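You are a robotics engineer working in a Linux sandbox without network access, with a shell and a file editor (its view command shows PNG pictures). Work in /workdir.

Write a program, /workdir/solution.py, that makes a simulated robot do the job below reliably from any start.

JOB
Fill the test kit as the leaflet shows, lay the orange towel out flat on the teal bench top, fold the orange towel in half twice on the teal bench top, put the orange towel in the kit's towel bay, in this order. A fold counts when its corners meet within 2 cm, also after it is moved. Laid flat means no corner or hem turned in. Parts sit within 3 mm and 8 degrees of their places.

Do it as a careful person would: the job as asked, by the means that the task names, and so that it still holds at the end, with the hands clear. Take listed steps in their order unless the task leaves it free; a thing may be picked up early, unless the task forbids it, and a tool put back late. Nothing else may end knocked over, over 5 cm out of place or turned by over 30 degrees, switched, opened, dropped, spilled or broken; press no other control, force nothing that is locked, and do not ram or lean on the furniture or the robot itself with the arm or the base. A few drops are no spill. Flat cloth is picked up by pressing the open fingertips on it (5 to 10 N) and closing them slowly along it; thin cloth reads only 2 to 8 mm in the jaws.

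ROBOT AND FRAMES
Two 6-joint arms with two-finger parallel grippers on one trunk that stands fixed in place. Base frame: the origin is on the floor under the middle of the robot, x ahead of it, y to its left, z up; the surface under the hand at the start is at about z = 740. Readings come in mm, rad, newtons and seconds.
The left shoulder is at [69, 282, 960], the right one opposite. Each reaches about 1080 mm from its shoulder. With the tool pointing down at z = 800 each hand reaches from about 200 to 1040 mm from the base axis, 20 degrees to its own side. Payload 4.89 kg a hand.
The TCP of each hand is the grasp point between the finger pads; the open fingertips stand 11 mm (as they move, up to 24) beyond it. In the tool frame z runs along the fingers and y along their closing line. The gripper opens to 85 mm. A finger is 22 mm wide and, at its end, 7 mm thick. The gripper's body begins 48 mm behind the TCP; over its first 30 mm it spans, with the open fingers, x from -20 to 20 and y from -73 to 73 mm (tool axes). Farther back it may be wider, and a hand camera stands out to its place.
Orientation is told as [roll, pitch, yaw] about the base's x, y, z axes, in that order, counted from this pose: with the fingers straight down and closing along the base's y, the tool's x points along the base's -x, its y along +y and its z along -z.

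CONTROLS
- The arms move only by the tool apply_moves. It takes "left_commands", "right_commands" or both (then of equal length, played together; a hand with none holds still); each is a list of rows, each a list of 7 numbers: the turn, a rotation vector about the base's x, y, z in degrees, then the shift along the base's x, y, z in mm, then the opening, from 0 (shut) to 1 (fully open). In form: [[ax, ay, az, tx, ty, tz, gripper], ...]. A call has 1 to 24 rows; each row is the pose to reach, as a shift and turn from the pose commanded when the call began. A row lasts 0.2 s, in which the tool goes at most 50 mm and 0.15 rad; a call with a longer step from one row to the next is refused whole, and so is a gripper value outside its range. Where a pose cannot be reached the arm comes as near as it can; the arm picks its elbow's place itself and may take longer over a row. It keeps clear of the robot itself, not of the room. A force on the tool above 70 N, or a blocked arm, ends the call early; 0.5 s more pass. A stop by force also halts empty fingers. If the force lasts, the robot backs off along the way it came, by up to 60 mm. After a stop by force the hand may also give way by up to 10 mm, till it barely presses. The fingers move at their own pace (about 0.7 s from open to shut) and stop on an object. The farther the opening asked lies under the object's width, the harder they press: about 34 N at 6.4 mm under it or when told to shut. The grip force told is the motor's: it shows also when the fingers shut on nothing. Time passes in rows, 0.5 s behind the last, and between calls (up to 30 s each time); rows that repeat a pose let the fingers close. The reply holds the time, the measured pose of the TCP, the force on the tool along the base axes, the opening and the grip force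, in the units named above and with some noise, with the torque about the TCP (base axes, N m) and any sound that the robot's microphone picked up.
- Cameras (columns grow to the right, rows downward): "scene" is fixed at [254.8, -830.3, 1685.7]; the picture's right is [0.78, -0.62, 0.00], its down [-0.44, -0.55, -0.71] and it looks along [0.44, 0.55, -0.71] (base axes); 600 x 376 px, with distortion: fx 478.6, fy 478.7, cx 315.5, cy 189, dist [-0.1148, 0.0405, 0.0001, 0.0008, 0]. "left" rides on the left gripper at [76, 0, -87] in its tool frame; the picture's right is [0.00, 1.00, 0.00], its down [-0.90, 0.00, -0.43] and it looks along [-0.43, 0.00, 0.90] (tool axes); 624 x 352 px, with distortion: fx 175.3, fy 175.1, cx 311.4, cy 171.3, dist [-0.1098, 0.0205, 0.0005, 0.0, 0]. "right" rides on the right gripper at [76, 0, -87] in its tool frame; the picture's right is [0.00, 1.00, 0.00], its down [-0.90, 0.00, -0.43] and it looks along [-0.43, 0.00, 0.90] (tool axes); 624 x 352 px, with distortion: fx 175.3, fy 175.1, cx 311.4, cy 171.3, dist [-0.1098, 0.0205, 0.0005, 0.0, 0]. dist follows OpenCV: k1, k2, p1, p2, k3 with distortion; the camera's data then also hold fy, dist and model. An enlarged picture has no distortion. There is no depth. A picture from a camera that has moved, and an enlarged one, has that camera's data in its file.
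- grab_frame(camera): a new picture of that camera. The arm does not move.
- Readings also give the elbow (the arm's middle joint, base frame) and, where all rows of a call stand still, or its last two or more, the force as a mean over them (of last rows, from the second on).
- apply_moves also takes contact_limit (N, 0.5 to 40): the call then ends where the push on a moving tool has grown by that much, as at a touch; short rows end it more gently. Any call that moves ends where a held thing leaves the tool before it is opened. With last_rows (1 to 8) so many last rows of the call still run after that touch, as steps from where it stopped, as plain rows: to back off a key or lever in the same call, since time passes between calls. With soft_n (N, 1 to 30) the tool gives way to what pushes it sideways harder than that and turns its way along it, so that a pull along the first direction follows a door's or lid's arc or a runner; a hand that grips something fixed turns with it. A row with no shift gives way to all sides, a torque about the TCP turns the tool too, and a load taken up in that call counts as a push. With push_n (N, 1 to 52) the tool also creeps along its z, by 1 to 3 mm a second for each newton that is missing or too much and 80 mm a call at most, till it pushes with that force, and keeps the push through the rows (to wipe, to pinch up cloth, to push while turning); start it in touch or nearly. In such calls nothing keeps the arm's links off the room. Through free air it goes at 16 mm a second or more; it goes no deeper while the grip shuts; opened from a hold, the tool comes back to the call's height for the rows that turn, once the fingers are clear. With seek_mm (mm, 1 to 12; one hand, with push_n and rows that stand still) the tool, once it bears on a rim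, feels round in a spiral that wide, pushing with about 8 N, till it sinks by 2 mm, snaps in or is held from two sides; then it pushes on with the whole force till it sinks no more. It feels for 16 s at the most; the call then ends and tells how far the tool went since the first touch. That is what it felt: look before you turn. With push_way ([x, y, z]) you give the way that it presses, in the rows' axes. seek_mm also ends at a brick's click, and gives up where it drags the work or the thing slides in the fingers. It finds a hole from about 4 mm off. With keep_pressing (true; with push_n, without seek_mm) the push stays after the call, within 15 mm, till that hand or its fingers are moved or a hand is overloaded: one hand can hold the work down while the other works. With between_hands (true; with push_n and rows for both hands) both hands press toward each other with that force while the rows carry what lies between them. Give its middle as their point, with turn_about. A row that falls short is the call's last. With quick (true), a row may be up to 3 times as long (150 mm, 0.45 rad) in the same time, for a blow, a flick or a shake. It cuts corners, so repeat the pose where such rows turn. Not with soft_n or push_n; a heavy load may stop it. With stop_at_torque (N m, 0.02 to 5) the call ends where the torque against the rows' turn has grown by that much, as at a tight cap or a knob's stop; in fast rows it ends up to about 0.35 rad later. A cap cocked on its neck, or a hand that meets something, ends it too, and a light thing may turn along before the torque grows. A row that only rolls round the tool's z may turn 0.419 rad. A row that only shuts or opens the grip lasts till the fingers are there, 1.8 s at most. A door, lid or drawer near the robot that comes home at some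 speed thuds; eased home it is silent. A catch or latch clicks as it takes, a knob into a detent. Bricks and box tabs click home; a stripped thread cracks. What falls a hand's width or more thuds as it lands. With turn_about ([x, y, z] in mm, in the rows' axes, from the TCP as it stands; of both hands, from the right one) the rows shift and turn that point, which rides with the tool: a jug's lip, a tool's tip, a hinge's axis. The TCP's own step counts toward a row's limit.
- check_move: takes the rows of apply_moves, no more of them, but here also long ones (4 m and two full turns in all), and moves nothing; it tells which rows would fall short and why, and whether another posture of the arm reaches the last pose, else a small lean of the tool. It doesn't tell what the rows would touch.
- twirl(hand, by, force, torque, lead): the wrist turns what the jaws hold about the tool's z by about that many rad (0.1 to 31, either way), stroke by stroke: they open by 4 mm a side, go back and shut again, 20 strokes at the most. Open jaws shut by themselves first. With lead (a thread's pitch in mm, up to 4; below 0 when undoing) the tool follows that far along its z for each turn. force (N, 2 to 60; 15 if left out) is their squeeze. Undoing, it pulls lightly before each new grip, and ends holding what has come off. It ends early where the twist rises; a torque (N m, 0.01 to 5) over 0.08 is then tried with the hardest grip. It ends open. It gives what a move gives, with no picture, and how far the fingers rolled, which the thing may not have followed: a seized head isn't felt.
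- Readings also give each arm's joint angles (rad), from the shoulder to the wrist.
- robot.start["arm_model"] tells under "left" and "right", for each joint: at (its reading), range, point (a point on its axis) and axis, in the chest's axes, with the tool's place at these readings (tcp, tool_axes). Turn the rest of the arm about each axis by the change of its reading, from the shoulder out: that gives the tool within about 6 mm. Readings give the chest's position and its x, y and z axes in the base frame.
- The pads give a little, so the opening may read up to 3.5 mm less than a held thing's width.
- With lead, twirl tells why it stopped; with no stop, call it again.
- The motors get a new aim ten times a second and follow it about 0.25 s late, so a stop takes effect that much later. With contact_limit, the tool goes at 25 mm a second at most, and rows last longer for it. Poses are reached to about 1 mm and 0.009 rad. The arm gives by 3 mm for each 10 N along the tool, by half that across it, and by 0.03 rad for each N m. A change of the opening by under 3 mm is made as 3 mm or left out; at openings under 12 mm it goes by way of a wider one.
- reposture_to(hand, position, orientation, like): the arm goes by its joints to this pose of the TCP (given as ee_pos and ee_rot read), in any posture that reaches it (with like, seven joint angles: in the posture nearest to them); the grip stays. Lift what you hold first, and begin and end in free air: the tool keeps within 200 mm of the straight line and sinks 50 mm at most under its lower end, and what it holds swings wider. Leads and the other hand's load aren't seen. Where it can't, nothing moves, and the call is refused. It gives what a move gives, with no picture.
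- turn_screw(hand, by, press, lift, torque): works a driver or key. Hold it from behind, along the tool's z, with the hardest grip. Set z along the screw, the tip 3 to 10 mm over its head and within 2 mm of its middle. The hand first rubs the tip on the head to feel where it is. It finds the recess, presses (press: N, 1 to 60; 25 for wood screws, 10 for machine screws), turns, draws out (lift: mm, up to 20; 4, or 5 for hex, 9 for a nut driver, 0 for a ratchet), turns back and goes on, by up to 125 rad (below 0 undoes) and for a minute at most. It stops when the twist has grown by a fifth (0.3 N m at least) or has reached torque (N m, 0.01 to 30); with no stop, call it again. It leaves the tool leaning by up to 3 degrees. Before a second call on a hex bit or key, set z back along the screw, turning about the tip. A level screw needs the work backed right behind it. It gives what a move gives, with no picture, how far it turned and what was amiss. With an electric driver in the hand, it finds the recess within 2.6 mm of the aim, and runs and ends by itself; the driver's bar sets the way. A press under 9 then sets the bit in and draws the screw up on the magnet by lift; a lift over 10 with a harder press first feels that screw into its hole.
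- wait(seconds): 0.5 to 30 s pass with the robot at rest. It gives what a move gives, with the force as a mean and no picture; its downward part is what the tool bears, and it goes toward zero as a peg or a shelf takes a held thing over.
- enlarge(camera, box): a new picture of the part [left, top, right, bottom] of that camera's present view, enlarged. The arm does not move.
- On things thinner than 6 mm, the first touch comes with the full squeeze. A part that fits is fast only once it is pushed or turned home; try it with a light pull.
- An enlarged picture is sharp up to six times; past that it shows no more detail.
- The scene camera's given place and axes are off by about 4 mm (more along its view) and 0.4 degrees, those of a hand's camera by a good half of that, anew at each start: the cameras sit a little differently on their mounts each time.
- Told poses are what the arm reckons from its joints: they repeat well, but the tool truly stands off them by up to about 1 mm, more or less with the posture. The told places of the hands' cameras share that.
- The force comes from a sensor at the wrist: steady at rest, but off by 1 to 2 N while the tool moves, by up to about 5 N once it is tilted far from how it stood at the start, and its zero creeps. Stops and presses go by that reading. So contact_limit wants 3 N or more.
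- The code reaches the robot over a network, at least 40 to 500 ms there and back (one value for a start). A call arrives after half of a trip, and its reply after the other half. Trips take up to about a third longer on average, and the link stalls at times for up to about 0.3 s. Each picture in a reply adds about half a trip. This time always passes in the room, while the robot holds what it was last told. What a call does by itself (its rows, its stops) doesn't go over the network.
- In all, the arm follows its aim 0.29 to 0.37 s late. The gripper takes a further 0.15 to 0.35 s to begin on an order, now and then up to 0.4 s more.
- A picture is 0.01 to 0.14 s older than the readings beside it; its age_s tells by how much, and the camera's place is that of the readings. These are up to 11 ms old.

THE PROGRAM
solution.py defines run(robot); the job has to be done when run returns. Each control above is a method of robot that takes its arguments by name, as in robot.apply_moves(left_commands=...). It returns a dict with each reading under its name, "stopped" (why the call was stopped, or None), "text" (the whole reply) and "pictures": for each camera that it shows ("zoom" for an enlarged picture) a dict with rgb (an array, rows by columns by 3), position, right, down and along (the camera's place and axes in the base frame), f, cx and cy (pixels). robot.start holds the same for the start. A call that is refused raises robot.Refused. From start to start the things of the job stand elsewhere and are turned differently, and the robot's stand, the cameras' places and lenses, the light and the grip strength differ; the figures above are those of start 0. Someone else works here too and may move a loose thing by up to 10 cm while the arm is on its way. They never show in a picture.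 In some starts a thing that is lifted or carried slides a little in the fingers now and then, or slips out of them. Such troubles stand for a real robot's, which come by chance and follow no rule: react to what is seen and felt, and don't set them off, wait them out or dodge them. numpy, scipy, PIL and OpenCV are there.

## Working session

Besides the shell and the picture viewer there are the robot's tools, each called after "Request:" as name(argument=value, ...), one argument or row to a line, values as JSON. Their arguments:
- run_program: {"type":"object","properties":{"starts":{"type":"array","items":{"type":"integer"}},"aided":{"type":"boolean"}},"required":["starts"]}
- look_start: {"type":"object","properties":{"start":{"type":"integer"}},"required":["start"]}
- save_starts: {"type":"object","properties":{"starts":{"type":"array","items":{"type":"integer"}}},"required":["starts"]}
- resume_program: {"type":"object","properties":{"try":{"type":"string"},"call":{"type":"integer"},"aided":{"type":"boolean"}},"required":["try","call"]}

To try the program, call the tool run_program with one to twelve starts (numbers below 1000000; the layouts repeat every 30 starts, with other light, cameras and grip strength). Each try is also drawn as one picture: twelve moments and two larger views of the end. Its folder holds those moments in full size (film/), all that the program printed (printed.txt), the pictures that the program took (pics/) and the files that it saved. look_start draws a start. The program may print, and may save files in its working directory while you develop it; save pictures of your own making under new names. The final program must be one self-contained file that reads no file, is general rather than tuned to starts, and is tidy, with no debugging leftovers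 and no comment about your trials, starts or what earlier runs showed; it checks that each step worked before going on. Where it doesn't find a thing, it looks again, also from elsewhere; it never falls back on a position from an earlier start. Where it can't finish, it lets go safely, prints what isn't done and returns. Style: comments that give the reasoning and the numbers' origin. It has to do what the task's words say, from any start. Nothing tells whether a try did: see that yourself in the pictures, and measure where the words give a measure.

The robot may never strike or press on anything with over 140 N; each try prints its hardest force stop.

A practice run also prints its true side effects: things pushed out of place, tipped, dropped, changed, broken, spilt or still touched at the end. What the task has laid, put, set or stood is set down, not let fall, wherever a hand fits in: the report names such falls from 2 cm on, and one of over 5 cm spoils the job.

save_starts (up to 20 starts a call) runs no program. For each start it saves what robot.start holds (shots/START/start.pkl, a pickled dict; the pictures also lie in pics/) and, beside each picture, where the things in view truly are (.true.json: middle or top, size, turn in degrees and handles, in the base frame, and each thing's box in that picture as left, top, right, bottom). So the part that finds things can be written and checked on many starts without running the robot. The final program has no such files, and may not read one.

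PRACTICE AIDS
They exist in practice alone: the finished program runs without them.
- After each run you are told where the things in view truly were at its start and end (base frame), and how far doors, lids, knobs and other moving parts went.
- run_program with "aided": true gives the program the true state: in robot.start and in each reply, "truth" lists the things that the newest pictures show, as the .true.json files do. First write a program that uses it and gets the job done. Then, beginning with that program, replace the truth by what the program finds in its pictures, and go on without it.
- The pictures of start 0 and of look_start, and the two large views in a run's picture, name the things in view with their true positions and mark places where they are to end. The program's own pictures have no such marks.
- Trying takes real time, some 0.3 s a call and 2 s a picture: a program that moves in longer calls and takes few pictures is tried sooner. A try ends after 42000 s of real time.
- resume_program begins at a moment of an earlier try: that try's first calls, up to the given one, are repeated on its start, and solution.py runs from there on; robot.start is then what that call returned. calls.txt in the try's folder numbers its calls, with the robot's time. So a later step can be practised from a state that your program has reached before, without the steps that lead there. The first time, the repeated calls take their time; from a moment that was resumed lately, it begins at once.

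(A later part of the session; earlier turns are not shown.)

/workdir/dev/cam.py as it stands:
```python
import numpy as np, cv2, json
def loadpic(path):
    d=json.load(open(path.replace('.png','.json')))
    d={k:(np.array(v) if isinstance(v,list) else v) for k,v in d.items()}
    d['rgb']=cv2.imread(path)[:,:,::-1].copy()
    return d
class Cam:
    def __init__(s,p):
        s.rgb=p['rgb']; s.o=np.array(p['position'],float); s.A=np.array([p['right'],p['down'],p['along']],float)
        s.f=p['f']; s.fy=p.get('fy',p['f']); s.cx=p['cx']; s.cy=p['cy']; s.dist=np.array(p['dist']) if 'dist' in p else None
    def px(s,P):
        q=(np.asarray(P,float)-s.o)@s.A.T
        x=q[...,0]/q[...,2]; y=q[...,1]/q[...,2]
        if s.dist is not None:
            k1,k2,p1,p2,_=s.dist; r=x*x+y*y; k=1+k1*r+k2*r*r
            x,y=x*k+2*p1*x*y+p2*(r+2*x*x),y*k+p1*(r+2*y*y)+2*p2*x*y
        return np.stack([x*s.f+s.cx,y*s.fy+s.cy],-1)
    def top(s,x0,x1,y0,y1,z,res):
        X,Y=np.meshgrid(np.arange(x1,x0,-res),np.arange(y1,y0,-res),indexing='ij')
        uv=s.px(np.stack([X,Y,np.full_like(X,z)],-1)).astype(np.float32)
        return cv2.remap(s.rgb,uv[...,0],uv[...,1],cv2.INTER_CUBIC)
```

Request:
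run_program(
  starts=[12,13,14,15,16,17,18,19,20,21,22,23],
  aided=true,
)

```text
start 12: the program ran to its end; ended at 398 s after 185 calls; force stops 0; side effects: none; picture: runs/013_start12/film.png
truly, at the start (base frame, mm): blue test gauge middle [579.0, -103.0, 755.0], turned -78.0 degrees; green test gauge middle [646.0, -204.0, 755.0], turned -47.0 degrees; red test gauge middle [555.0, -189.0, 755.0], turned -6.0 degrees; small test adapter middle [697.0, -76.0, 756.0], turned 151.0 degrees; test coupling middle [453.0, -97.0, 758.0], turned 21.0 degrees; medium test adapter middle [562.0, -300.0, 756.0], turned -107.0 degrees; test coupling middle [480.0, -211.0, 758.0], turned 95.0 degrees; large test adapter middle [612.0, -289.0, 756.0], turned -92.0 degrees; test coupling middle [388.0, -155.0, 758.0], turned 120.0 degrees; orange towel middle [509.0, 97.0, 755.0], its own corners [[558.0, 114.0, 741.0], [613.0, 55.0, 743.0], [409.0, 82.0, 741.0], [513.0, 177.0, 746.0]], 32% lying open; teal bench top top [700.0, -120.0, 740.0], turned -90.0 degrees; kit's towel bay top [622.0, -445.0, 744.0], turned -90.0 degrees; test kit case middle [558.0, -445.0, 754.0], turned -90.0 degrees; test kit leaflet middle [894.0, -338.0, 873.0], turned -80.0 degrees
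truly, at the end (base frame, mm): blue test gauge middle [491.0, -378.0, 767.0], turned -90.0 degrees; green test gauge middle [489.0, -447.0, 767.0], turned -89.0 degrees; red test gauge middle [488.0, -513.0, 767.0], turned -91.0 degrees; small test adapter middle [425.0, -392.0, 768.0], turned 147.0 degrees; test coupling middle [426.0, -360.0, 770.0], turned 21.0 degrees; medium test adapter middle [423.0, -459.0, 768.0], turned -93.0 degrees; test coupling middle [423.0, -493.0, 770.0], turned 94.0 degrees; large test adapter middle [421.0, -526.0, 768.0], turned -93.0 degrees; test coupling middle [424.0, -426.0, 770.0], turned 120.0 degrees; orange towel middle [601.0, -2.0, 750.0], its own corners [[556.0, -56.0, 742.0], [609.0, 39.0, 746.0], [678.0, 112.0, 741.0], [663.0, 100.0, 743.0]], 29% lying open; teal bench top top [700.0, -120.0, 740.0], turned -90.0 degrees; kit's towel bay top [624.0, -449.0, 744.0], turned -92.0 degrees
not flat [np.float64(0.31), np.float64(0.31), np.float64(0.45), np.float64(0.29), np.float64(0.3), np.float64(0.31), np.float64(0.27), np.float64(0.28)]

start 13: the program ran to its end; ended at 121 s after 85 calls; force stops 0; side effects: none; picture: runs/013_start13/film.png
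truly, at the start (base frame, mm): blue test gauge middle [505.0, -143.0, 755.0], turned -114.0 degrees; green test gauge middle [393.0, -1.0, 755.0], turned 79.0 degrees; red test gauge middle [665.0, -7.0, 755.0], turned 11.0 degrees; small test adapter middle [465.0, -61.0, 756.0], turned -81.0 degrees; test coupling middle [398.0, -63.0, 758.0], turned -6.0 degrees; medium test adapter middle [460.0, -4.0, 756.0], turned -167.0 degrees; test coupling middle [607.0, -107.0, 758.0], turned 122.0 degrees; large test adapter middle [409.0, -241.0, 756.0], turned -155.0 degrees; test coupling middle [524.0, -250.0, 758.0], turned -102.0 degrees; orange towel middle [494.0, 166.0, 757.0], its own corners [[534.0, 209.0, 741.0], [609.0, 166.0, 750.0], [422.0, 135.0, 741.0], [432.0, 255.0, 741.0]], 30% lying open; teal bench top top [650.0, -70.0, 740.0], turned -90.0 degrees; kit's towel bay top [572.0, -395.0, 744.0], turned -90.0 degrees; test kit case middle [508.0, -395.0, 754.0], turned -90.0 degrees; test kit leaflet middle [839.0, -52.0, 873.0], turned -90.0 degrees
truly, at the end (base frame, mm): blue test gauge middle [437.0, -327.0, 767.0], turned -90.0 degrees; green test gauge middle [437.0, -396.0, 767.0], turned -90.0 degrees; red test gauge middle [437.0, -463.0, 767.0], turned -89.0 degrees; small test adapter middle [465.0, -61.0, 756.0], turned -81.0 degrees; test coupling middle [398.0, -63.0, 758.0], turned -6.0 degrees; medium test adapter middle [405.0, -91.0, 751.0], turned -117.0 degrees; test coupling middle [607.0, -107.0, 758.0], turned 122.0 degrees; large test adapter middle [373.0, -478.0, 768.0], turned -151.0 degrees; test coupling middle [524.0, -250.0, 758.0], turned -102.0 degrees; orange towel middle [494.0, 166.0, 757.0], its own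 corners [[534.0, 209.0, 741.0], [609.0, 166.0, 750.0], [422.0, 135.0, 741.0], [432.0, 255.0, 741.0]], 30% lying open; teal bench top top [650.0, -70.0, 740.0], turned -90.0 degrees; kit's towel bay top [572.0, -395.0, 744.0], turned -90.0 degrees; test kit case middle [508.0, -395.0, 754.0], turned -90.0 degrees; test kit leaflet middle [839.0, -52.0, 873.0], turned -90.0 degrees
ERR

start 14: the program ran to its end; ended at 396 s after 189 calls; force stops 0; side effects: none; picture: runs/013_start14/film.png
truly, at the start (base frame, mm): blue test gauge middle [617.0, -20.0, 755.0], turned 45.0 degrees; green test gauge middle [806.0, -93.0, 755.0], turned 109.0 degrees; red test gauge middle [723.0, -100.0, 755.0], turned 18.0 degrees; small test adapter middle [653.0, 92.0, 756.0], turned 95.0 degrees; test coupling middle [660.0, 140.0, 758.0], turned 137.0 degrees; medium test adapter middle [538.0, -102.0, 756.0], turned -68.0 degrees; test coupling middle [570.0, 86.0, 758.0], turned 11.0 degrees; large test adapter middle [529.0, -43.0, 756.0], turned -166.0 degrees; test coupling middle [478.0, 90.0, 758.0], turned 5.0 degrees; orange towel middle [575.0, 312.0, 756.0], its own corners [[628.0, 316.0, 741.0], [689.0, 271.0, 750.0], [478.0, 305.0, 741.0], [533.0, 398.0, 747.0]], 30% lying open; teal bench top top [750.0, 30.0, 740.0], turned -90.0 degrees; kit's towel bay top [672.0, -295.0, 744.0], turned -90.0 degrees; test kit case middle [608.0, -295.0, 754.0], turned -90.0 degrees; test kit leaflet middle [969.0, -65.0, 873.0], turned -86.0 degrees
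truly, at the end (base frame, mm): blue test gauge middle [530.0, -232.0, 767.0], turned -91.0 degrees; green test gauge middle [529.0, -299.0, 767.0], turned -92.0 degrees; red test gauge middle [527.0, -367.0, 767.0], turned -90.0 degrees; small test adapter middle [464.0, -247.0, 768.0], turned 92.0 degrees; test coupling middle [464.0, -215.0, 770.0], turned 136.0 degrees; medium test adapter middle [463.0, -312.0, 768.0], turned -88.0 degrees; test coupling middle [463.0, -345.0, 770.0], turned 11.0 degrees; large test adapter middle [463.0, -380.0, 768.0], turned -149.0 degrees; test coupling middle [464.0, -281.0, 770.0], turned 8.0 degrees; orange towel middle [478.0, 149.0, 749.0], its own corners [[465.0, -21.0, 752.0], [578.0, 34.0, 750.0], [552.0, 313.0, 752.0], [492.0, 258.0, 754.0]], 49% lying open; teal bench top top [750.0, 30.0, 740.0], turned -90.0 degrees; kit's towel bay top [663.0, -302.0, 744.0], turned -91.0 degrees
not flat [np.float64(0.29), np.float64(0.29), np.float64(0.34), np.float64(0.32), np.float64(0.35), np.float64(0.45)]

start 15: the program ran to its end; ended at 473 s after 234 calls; force stops 0; side effects: none; picture: runs/013_start15/film.png
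truly, at the start (base frame, mm): blue test gauge middle [536.0, -30.0, 755.0], turned 47.0 degrees; green test gauge middle [625.0, -132.0, 755.0], turned 149.0 degrees; red test gauge middle [540.0, -194.0, 755.0], turned -18.0 degrees; small test adapter middle [592.0, -256.0, 756.0], turned -91.0 degrees; test coupling middle [699.0, -297.0, 758.0], turned -70.0 degrees; medium test adapter middle [547.0, -272.0, 756.0], turned 77.0 degrees; test coupling middle [698.0, -179.0, 758.0], turned 156.0 degrees; large test adapter middle [766.0, -149.0, 756.0], turned 170.0 degrees; test coupling middle [705.0, -128.0, 758.0], turned 130.0 degrees; orange towel middle [584.0, 161.0, 754.0], its own corners [[639.0, 150.0, 741.0], [686.0, 97.0, 744.0], [500.0, 177.0, 741.0], [582.0, 249.0, 767.0]], 33% lying open; teal bench top top [750.0, -120.0, 740.0], turned -90.0 degrees; kit's towel bay top [672.0, -445.0, 744.0], turned -90.0 degrees; test kit case middle [608.0, -445.0, 754.0], turned -90.0 degrees
truly, at the end (base frame, mm): blue test gauge middle [542.0, -379.0, 767.0], turned -89.0 degrees; green test gauge middle [539.0, -447.0, 767.0], turned -93.0 degrees; red test gauge middle [538.0, -514.0, 767.0], turned -89.0 degrees; small test adapter middle [476.0, -392.0, 768.0], turned -92.0 degrees; test coupling middle [472.0, -492.0, 770.0], turned -18.0 degrees; medium test adapter middle [474.0, -459.0, 768.0], turned 91.0 degrees; test coupling middle [475.0, -426.0, 770.0], turned 156.0 degrees; large test adapter middle [471.0, -526.0, 768.0], turned -155.0 degrees; test coupling middle [478.0, -360.0, 770.0], turned 130.0 degrees; orange towel middle [686.0, -422.0, 756.0], its own corners [[759.0, -359.0, 751.0], [691.0, -392.0, 745.0], [751.0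, -355.0, 745.0], [753.0, -353.0, 747.0]], 24% lying open; teal bench top top [750.0, -120.0, 740.0], turned -90.0 degrees; kit's towel bay top [674.0, -451.0, 744.0], turned -92.0 degrees; test kit case middle [610.0, -448.0, 754.0], turned -92.0 degrees
flat [np.float64(0.31), np.float64(0.33), np.float64(0.35), np.float64(0.39), np.float64(0.48), np.float64(0.63), np.float64(0.93), np.float64(0.95)]

start 16: the program ran to its end; ended at 400 s after 191 calls; force stops 0; side effects: none; picture: runs/013_start16/film.png
truly, at the start (base frame, mm): blue test gauge middle [645.0, 37.0, 755.0], turned -42.0 degrees; green test gauge middle [547.0, -166.0, 755.0], turned 48.0 degrees; red test gauge middle [534.0, 26.0, 755.0], turned -108.0 degrees; small test adapter middle [637.0, -92.0, 756.0], turned 103.0 degrees; test coupling middle [507.0, -98.0, 758.0], turned -44.0 degrees; medium test adapter middle [472.0, -148.0, 756.0], turned 157.0 degrees; test coupling middle [615.0, -173.0, 758.0], turned -44.0 degrees; large test adapter middle [770.0, -78.0, 756.0], turned 65.0 degrees; test coupling middle [672.0, -190.0, 758.0], turned -27.0 degrees; orange towel middle [530.0, 191.0, 751.0], its own corners [[589.0, 204.0, 741.0], [652.0, 158.0, 744.0], [440.0, 159.0, 741.0], [393.0, 281.0, 741.0]], 43% lying open; teal bench top top [700.0, -70.0, 740.0], turned -90.0 degrees; kit's towel bay top [622.0, -395.0, 744.0], turned -90.0 degrees; test kit case middle [558.0, -395.0, 754.0], turned -90.0 degrees
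truly, at the end (base frame, mm): blue test gauge middle [487.0, -327.0, 767.0], turned -88.0 degrees; green test gauge middle [487.0, -396.0, 767.0], turned -90.0 degrees; red test gauge middle [487.0, -463.0, 767.0], turned -92.0 degrees; small test adapter middle [421.0, -344.0, 768.0], turned 95.0 degrees; test coupling middle [422.0, -312.0, 770.0], turned -44.0 degrees; medium test adapter middle [422.0, -411.0, 768.0], turned 151.0 degrees; test coupling middle [422.0, -444.0, 770.0], turned -43.0 degrees; large test adapter middle [421.0, -478.0, 768.0], turned 89.0 degrees; test coupling middle [421.0, -378.0, 770.0], turned -27.0 degrees; orange towel middle [551.0, 82.0, 743.0], its own corners [[666.0, -79.0, 741.0], [378.0, -16.0, 744.0], [439.0, 106.0, 741.0], [715.0, 177.0, 741.0]], 82% lying open; teal bench top top [700.0, -70.0, 740.0], turned -90.0 degrees; kit's towel bay top [622.0, -395.0, 744.0], turned -90.0 degrees
not flat [np.float64(0.41), np.float64(0.41), np.float64(0.48), np.float64(0.45), np.float64(0.46), np.float64(0.41), np.float64(0.57), np.float64(0.78), np.float64(0.79)]

start 17: the program ran to its end; ended at 368 s after 185 calls; force stops 0; side effects: none; picture: runs/013_start17/film.png
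truly, at the start (base frame, mm): blue test gauge middle [618.0, -99.0, 755.0], turned -22.0 degrees; green test gauge middle [466.0, -49.0, 755.0], turned -100.0 degrees; red test gauge middle [719.0, -109.0, 755.0], turned -52.0 degrees; small test adapter middle [697.0, -37.0, 756.0], turned -98.0 degrees; test coupling middle [505.0, -145.0, 758.0], turned 154.0 degrees; medium test adapter middle [667.0, 24.0, 756.0], turned 166.0 degrees; test coupling middle [553.0, 77.0, 758.0], turned 134.0 degrees; large test adapter middle [625.0, 121.0, 756.0], turned -161.0 degrees; test coupling middle [741.0, -31.0, 758.0], turned 154.0 degrees; orange towel middle [547.0, 290.0, 753.0], its own corners [[613.0, 325.0, 741.0], [653.0, 243.0, 754.0], [456.0, 255.0, 741.0], [522.0, 376.0, 749.0]], 39% lying open; teal bench top top [750.0, 30.0, 740.0], turned -90.0 degrees; kit's towel bay top [672.0, -295.0, 744.0], turned -90.0 degrees; test kit case middle [608.0, -295.0, 754.0], turned -90.0 degrees
truly, at the end (base frame, mm): blue test gauge middle [539.0, -227.0, 767.0], turned -90.0 degrees; green test gauge middle [537.0, -296.0, 767.0], turned -92.0 degrees; red test gauge middle [535.0, -364.0, 767.0], turned -94.0 degrees; small test adapter middle [474.0, -242.0, 768.0], turned -92.0 degrees; test coupling middle [470.0, -342.0, 770.0], turned 155.0 degrees; medium test adapter middle [471.0, -309.0, 768.0], turned 150.0 degrees; test coupling middle [474.0, -210.0, 770.0], turned 134.0 degrees; large test adapter middle [469.0, -376.0, 768.0], turned -153.0 degrees; test coupling middle [472.0, -276.0, 770.0], turned 156.0 degrees; orange towel middle [620.0, 32.0, 751.0], its own corners [[658.0, -105.0, 744.0], [637.0, -18.0, 780.0], [735.0, 160.0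, 741.0], [588.0, 134.0, 743.0]], 44% lying open; teal bench top top [750.0, 30.0, 740.0], turned -90.0 degrees; kit's towel bay top [671.0, -301.0, 744.0], turned -92.0 degrees
not flat [np.float64(0.36), np.float64(0.36), np.float64(0.23), np.float64(0.27), np.float64(0.32), np.float64(0.3), np.float64(0.34), np.float64(0.4)]

start 18: the program ran to its end; ended at 456 s after 220 calls; force stops 0; side effects: none; picture: runs/013_start18/film.png
truly, at the start (base frame, mm): blue test gauge middle [388.0, -112.0, 755.0], turned -93.0 degrees; green test gauge middle [548.0, -173.0, 755.0], turned 61.0 degrees; red test gauge middle [659.0, -105.0, 755.0], turned 109.0 degrees; small test adapter middle [561.0, -33.0, 756.0], turned -85.0 degrees; test coupling middle [403.0, -210.0, 758.0], turned -67.0 degrees; medium test adapter middle [621.0, -192.0, 756.0], turned -150.0 degrees; test coupling middle [564.0, -100.0, 758.0], turned 10.0 degrees; large test adapter middle [657.0, 47.0, 756.0], turned 133.0 degrees; test coupling middle [448.0, -134.0, 758.0], turned -152.0 degrees; orange towel middle [521.0, 178.0, 757.0], its own corners [[574.0, 196.0, 741.0], [628.0, 152.0, 747.0], [436.0, 155.0, 741.0], [508.0, 251.0, 775.0]], 31% lying open; teal bench top top [650.0, -70.0, 740.0], turned -90.0 degrees; kit's towel bay top [572.0, -395.0, 744.0], turned -90.0 degrees; test kit case middle [508.0, -395.0, 754.0], turned -90.0 degrees; test kit leaflet middle [860.0, -178.0, 873.0], turned -88.0 degrees
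truly, at the end (base frame, mm): blue test gauge middle [440.0, -327.0, 767.0], turned -88.0 degrees; green test gauge middle [438.0, -395.0, 767.0], turned -87.0 degrees; red test gauge middle [437.0, -462.0, 767.0], turned -93.0 degrees; small test adapter middle [374.0, -342.0, 768.0], turned -93.0 degrees; test coupling middle [372.0, -442.0, 770.0], turned -67.0 degrees; medium test adapter middle [374.0, -409.0, 768.0], turned -152.0 degrees; test coupling middle [375.0, -310.0, 770.0], turned 10.0 degrees; large test adapter middle [372.0, -476.0, 768.0], turned 149.0 degrees; test coupling middle [374.0, -376.0, 770.0], turned -153.0 degrees; orange towel middle [569.0, -343.0, 756.0], its own corners [[652.0, -315.0, 745.0], [557.0, -238.0, 741.0], [549.0, -211.0, 741.0], [642.0, -326.0, 761.0]], 32% lying open; teal bench top top [650.0, -70.0, 740.0], turned -90.0 degrees; kit's towel bay top [573.0, -398.0, 744.0], turned -91.0 degrees; test kit case middle [509.0, -397.0, 754.0], turned -91.0 degrees; test kit leaflet middle [860.0, -178.0, 873.0], turned -88.0 degrees
flat [np.float64(0.3), np.float64(0.3), np.float64(0.48), np.float64(0.5), np.float64(0.6), np.float64(0.7), np.float64(0.95), np.float64(0.96)]

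start 19: the program ran to its end; ended at 299 s after 181 calls; force stops 0; side effects: tk towel on the floor; picture: runs/013_start19/film.png
truly, at the start (base frame, mm): blue test gauge middle [650.0, -148.0, 755.0], turned 31.0 degrees; green test gauge middle [760.0, -87.0, 755.0], turned -123.0 degrees; red test gauge middle [642.0, 13.0, 755.0], turned -114.0 degrees; small test adapter middle [597.0, 88.0, 756.0], turned 130.0 degrees; test coupling middle [679.0, -68.0, 758.0], turned 130.0 degrees; medium test adapter middle [513.0, -36.0, 756.0], turned -78.0 degrees; test coupling middle [505.0, -171.0, 758.0], turned 90.0 degrees; large test adapter middle [395.0, -49.0, 756.0], turned -72.0 degrees; test coupling middle [601.0, -73.0, 758.0], turned 60.0 degrees; orange towel middle [541.0, 178.0, 753.0], its own corners [[597.0, 203.0, 741.0], [659.0, 167.0, 748.0], [469.0, 152.0, 741.0], [417.0, 250.0, 741.0]], 36% lying open; teal bench top top [700.0, -20.0, 740.0], turned -90.0 degrees; kit's towel bay top [622.0, -345.0, 744.0], turned -90.0 degrees; test kit case middle [558.0, -345.0, 754.0], turned -90.0 degrees; test kit leaflet middle [920.0, -138.0, 873.0], turned -89.0 degrees
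truly, at the end (base frame, mm): blue test gauge middle [487.0, -276.0, 767.0], turned -89.0 degrees; green test gauge middle [487.0, -344.0, 767.0], turned -90.0 degrees; red test gauge middle [488.0, -413.0, 767.0], turned -94.0 degrees; small test adapter middle [422.0, -293.0, 768.0], turned 150.0 degrees; test coupling middle [421.0, -261.0, 770.0], turned 130.0 degrees; medium test adapter middle [422.0, -360.0, 768.0], turned -86.0 degrees; test coupling middle [422.0, -394.0, 770.0], turned 91.0 degrees; large test adapter middle [422.0, -428.0, 768.0], turned -86.0 degrees; test coupling middle [422.0, -328.0, 770.0], turned 60.0 degrees; orange towel middle [348.0, 70.0, 9.0], its own corners [[289.0, 189.0, 7.0], [428.0, -36.0, 1.0], [344.0, -89.0, 1.0], [239.0, 159.0, 12.0]], 39% lying open; teal bench top top [700.0, -20.0, 740.0], turned -90.0 degrees; kit's towel bay top [622.0, -345.0, 744.0], turned -90.0 degrees
ERR

start 20: the program ran to its end; ended at 134 s after 79 calls; force stops 0; side effects: none; picture: runs/013_start20/film.png
truly, at the start (base frame, mm): blue test gauge middle [741.0, -88.0, 755.0], turned 89.0 degrees; green test gauge middle [602.0, 37.0, 755.0], turned 68.0 degrees; red test gauge middle [580.0, -116.0, 755.0], turned 87.0 degrees; small test adapter middle [441.0, -38.0, 756.0], turned 174.0 degrees; test coupling middle [469.0, 149.0, 758.0], turned -14.0 degrees; medium test adapter middle [511.0, -113.0, 756.0], turned 41.0 degrees; test coupling middle [533.0, 80.0, 758.0], turned 1.0 degrees; large test adapter middle [566.0, 123.0, 756.0], turned -80.0 degrees; test coupling middle [474.0, 108.0, 758.0], turned -133.0 degrees; orange towel middle [542.0, 296.0, 753.0], its own corners [[602.0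, 316.0, 741.0], [641.0, 255.0, 772.0], [460.0, 254.0, 741.0], [425.0, 398.0, 741.0]], 41% lying open; teal bench top top [700.0, 30.0, 740.0], turned -90.0 degrees; kit's towel bay top [622.0, -295.0, 744.0], turned -90.0 degrees; test kit case middle [558.0, -295.0, 754.0], turned -90.0 degrees; test kit leaflet middle [913.0, -40.0, 873.0], turned -92.0 degrees
truly, at the end (base frame, mm): blue test gauge middle [487.0, -228.0, 767.0], turned -92.0 degrees; green test gauge middle [487.0, -296.0, 767.0], turned -92.0 degrees; red test gauge middle [485.0, -364.0, 767.0], turned -90.0 degrees; small test adapter middle [441.0, -38.0, 756.0], turned 174.0 degrees; test coupling middle [469.0, 149.0, 758.0], turned -14.0 degrees; medium test adapter middle [511.0, -113.0, 756.0], turned 41.0 degrees; test coupling middle [520.0, 80.0, 758.0], turned 9.0 degrees; large test adapter middle [579.0, 40.0, 753.0], turned 108.0 degrees; test coupling middle [474.0, 108.0, 758.0], turned -133.0 degrees; orange towel middle [542.0, 296.0, 753.0], its own corners [[602.0, 316.0, 741.0], [641.0, 255.0, 772.0], [460.0, 254.0, 741.0], [425.0, 398.0, 741.0]], 41% lying open; teal bench top top [700.0, 30.0, 740.0], turned -90.0 degrees; kit's towel bay top [621.0, -299.0, 744.0], turned -91.0 degrees; test kit leaflet middle [913.0, -40.0, 873.0], turned -92.0 degrees; test kit case middle [557.0, -298.0, 754.0], turned -91.0 degrees
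ERR

start 21: the program ran to its end; ended at 335 s after 196 calls; force stops 0; side effects: none; picture: runs/013_start21/film.png
truly, at the start (base frame, mm): blue test gauge middle [493.0, 3.0, 755.0], turned -103.0 degrees; green test gauge middle [611.0, -31.0, 755.0], turned -89.0 degrees; red test gauge middle [784.0, 40.0, 755.0], turned -125.0 degrees; small test adapter middle [655.0, 164.0, 756.0], turned -105.0 degrees; test coupling middle [723.0, -28.0, 758.0], turned 9.0 degrees; medium test adapter middle [708.0, -136.0, 756.0], turned 102.0 degrees; test coupling middle [688.0, -80.0, 758.0], turned -13.0 degrees; large test adapter middle [644.0, 68.0, 756.0], turned -64.0 degrees; test coupling middle [505.0, 128.0, 758.0], turned 52.0 degrees; orange towel middle [593.0, 290.0, 755.0], its own corners [[645.0, 312.0, 741.0], [699.0, 249.0, 743.0], [484.0, 272.0, 741.0], [598.0, 368.0, 747.0]], 31% lying open; teal bench top top [750.0, 30.0, 740.0], turned -90.0 degrees; kit's towel bay top [672.0, -295.0, 744.0], turned -90.0 degrees; test kit case middle [608.0, -295.0, 754.0], turned -90.0 degrees
truly, at the end (base frame, mm): blue test gauge middle [541.0, -227.0, 767.0], turned -92.0 degrees; green test gauge middle [540.0, -295.0, 767.0], turned -91.0 degrees; red test gauge middle [537.0, -362.0, 767.0], turned -91.0 degrees; small test adapter middle [475.0, -241.0, 768.0], turned -91.0 degrees; test coupling middle [475.0, -276.0, 770.0], turned 9.0 degrees; medium test adapter middle [473.0, -308.0, 768.0], turned 89.0 degrees; test coupling middle [474.0, -342.0, 770.0], turned 31.0 degrees; large test adapter middle [473.0, -376.0, 768.0], turned -92.0 degrees; test coupling middle [476.0, -210.0, 770.0], turned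 52.0 degrees; orange towel middle [557.0, 136.0, 748.0], its own corners [[515.0, 15.0, 754.0], [535.0, -11.0, 741.0], [706.0, 212.0, 741.0], [595.0, 293.0, 741.0]], 50% lying open; teal bench top top [750.0, 30.0, 740.0], turned -90.0 degrees; kit's towel bay top [674.0, -298.0, 744.0], turned -91.0 degrees
not flat [np.float64(0.3), np.float64(0.3), np.float64(0.35), np.float64(0.34), np.float64(0.37), np.float64(0.34), np.float64(0.41), np.float64(0.47)]

start 22: the program ran to its end; ended at 434 s after 223 calls; force stops 0; side effects: none; picture: runs/013_start22/film.png
truly, at the start (base frame, mm): blue test gauge middle [451.0, 51.0, 755.0], turned 83.0 degrees; green test gauge middle [622.0, 42.0, 755.0], turned -82.0 degrees; red test gauge middle [417.0, -82.0, 755.0], turned -110.0 degrees; small test adapter middle [546.0, -117.0, 756.0], turned -30.0 degrees; test coupling middle [609.0, -23.0, 758.0], turned -6.0 degrees; medium test adapter middle [506.0, 113.0, 756.0], turned -177.0 degrees; test coupling middle [698.0, 7.0, 758.0], turned 89.0 degrees; large test adapter middle [581.0, 139.0, 756.0], turned -146.0 degrees; test coupling middle [485.0, -125.0, 758.0], turned -73.0 degrees; orange towel middle [554.0, 281.0, 754.0], its own corners [[602.0, 308.0, 741.0], [664.0, 272.0, 752.0], [468.0, 220.0, 741.0], [534.0, 357.0, 750.0]], 34% lying open; teal bench top top [700.0, 30.0, 740.0], turned -90.0 degrees; kit's towel bay top [622.0, -295.0, 744.0], turned -90.0 degrees; test kit case middle [558.0, -295.0, 754.0], turned -90.0 degrees; test kit leaflet middle [925.0, -143.0, 873.0], turned -87.0 degrees
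truly, at the end (base frame, mm): blue test gauge middle [487.0, -228.0, 767.0], turned -87.0 degrees; green test gauge middle [487.0, -295.0, 767.0], turned -89.0 degrees; red test gauge middle [488.0, -364.0, 767.0], turned -91.0 degrees; small test adapter middle [422.0, -243.0, 768.0], turned -28.0 degrees; test coupling middle [422.0, -278.0, 770.0], turned -6.0 degrees; medium test adapter middle [422.0, -310.0, 768.0], turned -153.0 degrees; test coupling middle [421.0, -211.0, 770.0], turned 89.0 degrees; large test adapter middle [422.0, -378.0, 768.0], turned -151.0 degrees; test coupling middle [422.0, -343.0, 770.0], turned -73.0 degrees; orange towel middle [624.0, -267.0, 754.0], its own corners [[693.0, -192.0, 747.0], [619.0, -192.0, 748.0], [714.0, -246.0, 745.0], [689.0, -193.0, 745.0]], 25% lying open; teal bench top top [700.0, 30.0, 740.0], turned -90.0 degrees; kit's towel bay top [622.0, -295.0, 744.0], turned -90.0 degrees; test kit case middle [558.0, -295.0, 754.0], turned -90.0 degrees; test kit leaflet middle [925.0, -143.0, 873.0], turned -87.0 degrees
flat [np.float64(0.33), np.float64(0.46), np.float64(0.49), np.float64(0.7), np.float64(0.66), np.float64(0.66), np.float64(0.91)]

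start 23: the program ran to its end; ended at 309 s after 177 calls; force stops 0; side effects: tk towel on the floor; picture: runs/013_start23/film.png
truly, at the start (base frame, mm): blue test gauge middle [717.0, 43.0, 755.0], turned 93.0 degrees; green test gauge middle [793.0, -233.0, 755.0], turned -23.0 degrees; red test gauge middle [745.0, -140.0, 755.0], turned 50.0 degrees; small test adapter middle [594.0, 27.0, 756.0], turned 160.0 degrees; test coupling middle [633.0, -158.0, 758.0], turned 30.0 degrees; medium test adapter middle [661.0, -104.0, 756.0], turned 41.0 degrees; test coupling middle [586.0, -27.0, 758.0], turned 2.0 degrees; large test adapter middle [457.0, -136.0, 756.0], turned -91.0 degrees; test coupling middle [615.0, -210.0, 758.0], turned -174.0 degrees; orange towel middle [630.0, 194.0, 755.0], its own corners [[684.0, 212.0, 741.0], [739.0, 153.0, 742.0], [552.0, 202.0, 741.0], [617.0, 267.0, 757.0]], 33% lying open; teal bench top top [750.0, -70.0, 740.0], turned -90.0 degrees; kit's towel bay top [672.0, -395.0, 744.0], turned -90.0 degrees; test kit case middle [608.0, -395.0, 754.0], turned -90.0 degrees
truly, at the end (base frame, mm): blue test gauge middle [536.0, -327.0, 767.0], turned -90.0 degrees; green test gauge middle [536.0, -395.0, 767.0], turned -86.0 degrees; red test gauge middle [536.0, -463.0, 767.0], turned -87.0 degrees; small test adapter middle [471.0, -343.0, 768.0], turned 150.0 degrees; test coupling middle [472.0, -377.0, 770.0], turned 29.0 degrees; medium test adapter middle [471.0, -410.0, 768.0], turned 31.0 degrees; test coupling middle [471.0, -311.0, 770.0], turned 3.0 degrees; large test adapter middle [471.0, -477.0, 768.0], turned -91.0 degrees; test coupling middle [471.0, -442.0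, 770.0], turned -174.0 degrees; orange towel middle [388.0, 16.0, 8.0], its own corners [[400.0, 183.0, 1.0], [341.0, 116.0, 17.0], [304.0, -135.0, 1.0], [405.0, -29.0, 25.0]], 40% lying open; teal bench top top [750.0, -70.0, 740.0], turned -90.0 degrees; kit's towel bay top [672.0, -395.0, 744.0], turned -90.0 degrees
ERR
```

```bash
cd /workdir
python3 dev/seq.py 9 runs/013_start{12,14,16,17,19,21,23}; for s in 13 20; do echo == $s; grep -n -B32 Traceback runs/013_start$s/log.txt | cut -c1-200; tail -2 runs/013_start$s/log.txt; done
```

```text
== 13
106-survey adapter 
107-  #62 t96.3 r376 n8 R[586.5, -105.2, 1130.0] F[0.2, 0.2, -0.6] w85.2  
108-  #63 pic17 right [[534, 209, 741], [609, 166, 750], [422, 135, 741], [432, 255, 741]] open 0.3 top 797.0
109-  #64 t99.0 r387 n7 R[458.8, -5.5, 844.6] F[0.2, 0.4, -0.5] w30.8  
110-  #65 pic18 right [[534, 209, 741], [609, 166, 750], [422, 135, 741], [432, 255, 741]] open 0.3 top 797.0
111-approach -> ('medium', [459.9, -4.8], 14)
112-take ('medium', [459.9, -4.8], 14) 0.0 
113-  #66 t100.3 r391 n1 R[459.8, -4.6, 805.4] F[-0.1, 0.7, 0.0] w30.8  
114-  #67 t102.0 r396 n1 contact_limit=5 R[459.2, -4.9, 783.3] F[0.1, 0.2, 0.2] w30.8  
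115-  #68 t103.7 r403 n1 R[459.2, -4.9, 783.4] F[-0.3, 0.2, 0.6] w18.4  
116-take -> 43.08
117-aim_at_pocket ('medium', [459.9, -4.8], 14) 4 16.0 43.08 
118-  #69 t105.8 r413 n11 R[432.7, -214.6, 836.1] F[-0.1, 0.6, -0.6] w0.0 stopped in row 7 (right hand): the held thing left the tool; the commanded pose is now the measured one 
119-aim_at_pocket -> False
120-  #70 t107.5 r419 n1 R[432.6, -214.4, 880.0] F[0.3, 0.5, -0.7] w85.2  
121-  #71 pic19 right [[534, 209, 741], [609, 166, 750], [422, 135, 741], [432, 255, 741]] open 0.3 top 797.0
122-approach medium 
123-survey adapter 
124-  #72 t110.3 r428 n8 R[587.2, -104.5, 1130.7] F[0.0, 0.4, 0.1] w85.2  
125-  #73 pic20 right [[534, 209, 741], [609, 166, 750], [422, 135, 741], [432, 255, 741]] open 0.3 top 797.0
126-  #74 t113.1 r438 n8 R[406.0, -92.6, 844.9] F[0.4, 0.5, -0.2] w34.4  
127-  #75 pic21 right [[534, 209, 741], [609, 166, 750], [422, 135, 741], [432, 255, 741]] open 0.3 top 797.0
128-  #76 t115.2 r444 n1 R[407.2, -92.8, 845.2] F[-0.2, 0.7, -0.8] w31.6  
129-  #77 pic22 right [[534, 209, 741], [609, 166, 750], [422, 135, 741], [432, 255, 741]] open 0.3 top 797.0
130-  #78 t116.4 r448 n1 R[407.2, -92.8, 845.2] F[-0.1, 0.6, -0.7] w31.6  
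131-  #79 pic23 right [[534, 209, 741], [609, 166, 750], [422, 135, 741], [432, 255, 741]] open 0.3 top 797.0
132-  #80 t117.8 r453 n1 R[407.2, -92.8, 845.2] F[-0.1, 0.7, -0.8] w31.6  
133-  #81 pic24 right [[534, 209, 741], [609, 166, 750], [422, 135, 741], [432, 255, 741]] open 0.3 top 797.0
134-  #82 t119.2 r457 n1 R[407.2, -92.8, 845.2] F[0.0, 0.8, -0.8] w31.6  
135-  #83 pic25 right [[534, 209, 741], [609, 166, 750], [422, 135, 741], [432, 255, 741]] open 0.3 top 797.0
136-  #84 t120.5 r461 n1 R[407.2, -92.8, 845.2] F[-0.1, 0.7, -0.7] w31.6  
137-  #85 pic26 right [[534, 209, 741], [609, 166, 750], [422, 135, 741], [432, 255, 741]] open 0.3 top 797.0
138:Traceback (most recent call last):
<run_path>.Unfinished: no upright medium part could be found

== 20
92-  #57 pic14 right [[602, 316, 741], [641, 255, 772], [460, 254, 741], [425, 398, 741]] open 0.41 top 787.0
93-is_seated -> True
94-approach large 
95-  #58 t114.6 r485 n21 R[568.1, 121.8, 845.4] F[-0.7, 0.2, 0.4] w34.7  
96-  #59 pic15 right [[602, 316, 741], [641, 255, 772], [460, 254, 741], [425, 398, 741]] open 0.41 top 787.0
97-approach -> ('large', [565.6, 121.8], 42)
98-take ('large', [565.6, 121.8], 42) -50.0 
99-  #60 t115.8 r489 n1 R[565.5, 122.1, 804.7] F[-0.4, 0.2, 0.2] w34.7  
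100-  #61 t117.4 r494 n1 contact_limit=5 R[565.1, 121.8, 783.0] F[-0.5, 0.2, 0.3] w34.7  
101-  #62 t119.0 r499 n1 R[565.0, 121.8, 783.2] F[-0.8, -0.1, 0.9] w22.0  
102-take -> 42.91
103-aim_at_pocket ('large', [565.6, 121.8], 42) 3 -64.0 42.91 
104-  #63 t120.9 r507 n14 R[527.3, -37.4, 836.4] F[-0.6, 0.0, 0.4] w0.0 stopped in row 6 (right hand): the held thing left the tool; the commanded pose is now the measured one 
105-aim_at_pocket -> False
106-  #64 t122.5 r512 n1 R[527.1, -37.4, 880.1] F[-0.9, 0.7, -0.4] w84.8  
107-  #65 pic16 right [[602, 316, 741], [641, 255, 772], [460, 254, 741], [425, 398, 741]] open 0.41 top 787.0
108-approach large 
109-survey adapter 
110-  #66 t125.0 r523 n8 R[635.7, -7.0, 1129.9] F[-0.8, 0.2, -0.2] w84.8  
111-  #67 pic17 right [[602, 316, 741], [641, 255, 772], [460, 254, 741], [425, 398, 741]] open 0.41 top 787.0
112-  #68 t127.5 r533 n7 R[579.7, 39.9, 845.2] F[-0.7, 0.1, 0.1] w34.4  
113-  #69 pic18 right [[602, 316, 741], [641, 255, 772], [460, 254, 741], [425, 398, 741]] open 0.41 top 787.0
114-  #70 t128.7 r538 n1 R[582.7, 40.2, 845.1] F[-0.6, 0.6, 0.0] w34.4  
115-  #71 pic19 right [[602, 316, 741], [641, 255, 772], [460, 254, 741], [425, 398, 741]] open 0.41 top 787.0
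116-  #72 t129.9 r542 n1 R[582.8, 40.3, 845.1] F[-0.5, 0.5, 0.1] w34.4  
117-  #73 pic20 right [[602, 316, 741], [641, 255, 772], [460, 254, 741], [425, 398, 741]] open 0.41 top 787.0
118-  #74 t131.0 r546 n1 R[582.8, 40.3, 845.1] F[-0.5, 0.6, 0.1] w34.4  
119-  #75 pic21 right [[602, 316, 741], [641, 255, 772], [460, 254, 741], [425, 398, 741]] open 0.41 top 787.0
120-  #76 t132.2 r549 n1 R[582.7, 40.3, 845.1] F[-0.5, 0.5, 0.1] w34.4  
121-  #77 pic22 right [[602, 316, 741], [641, 255, 772], [460, 254, 741], [425, 398, 741]] open 0.41 top 787.0
122-  #78 t133.3 r553 n1 R[582.0, 39.6, 845.0] F[-0.5, 0.5, 0.0] w34.4  
123-  #79 pic23 right [[602, 316, 741], [641, 255, 772], [460, 254, 741], [425, 398, 741]] open 0.41 top 787.0
124:Traceback (most recent call last):
<run_path>.Unfinished: no upright large part could be found
```

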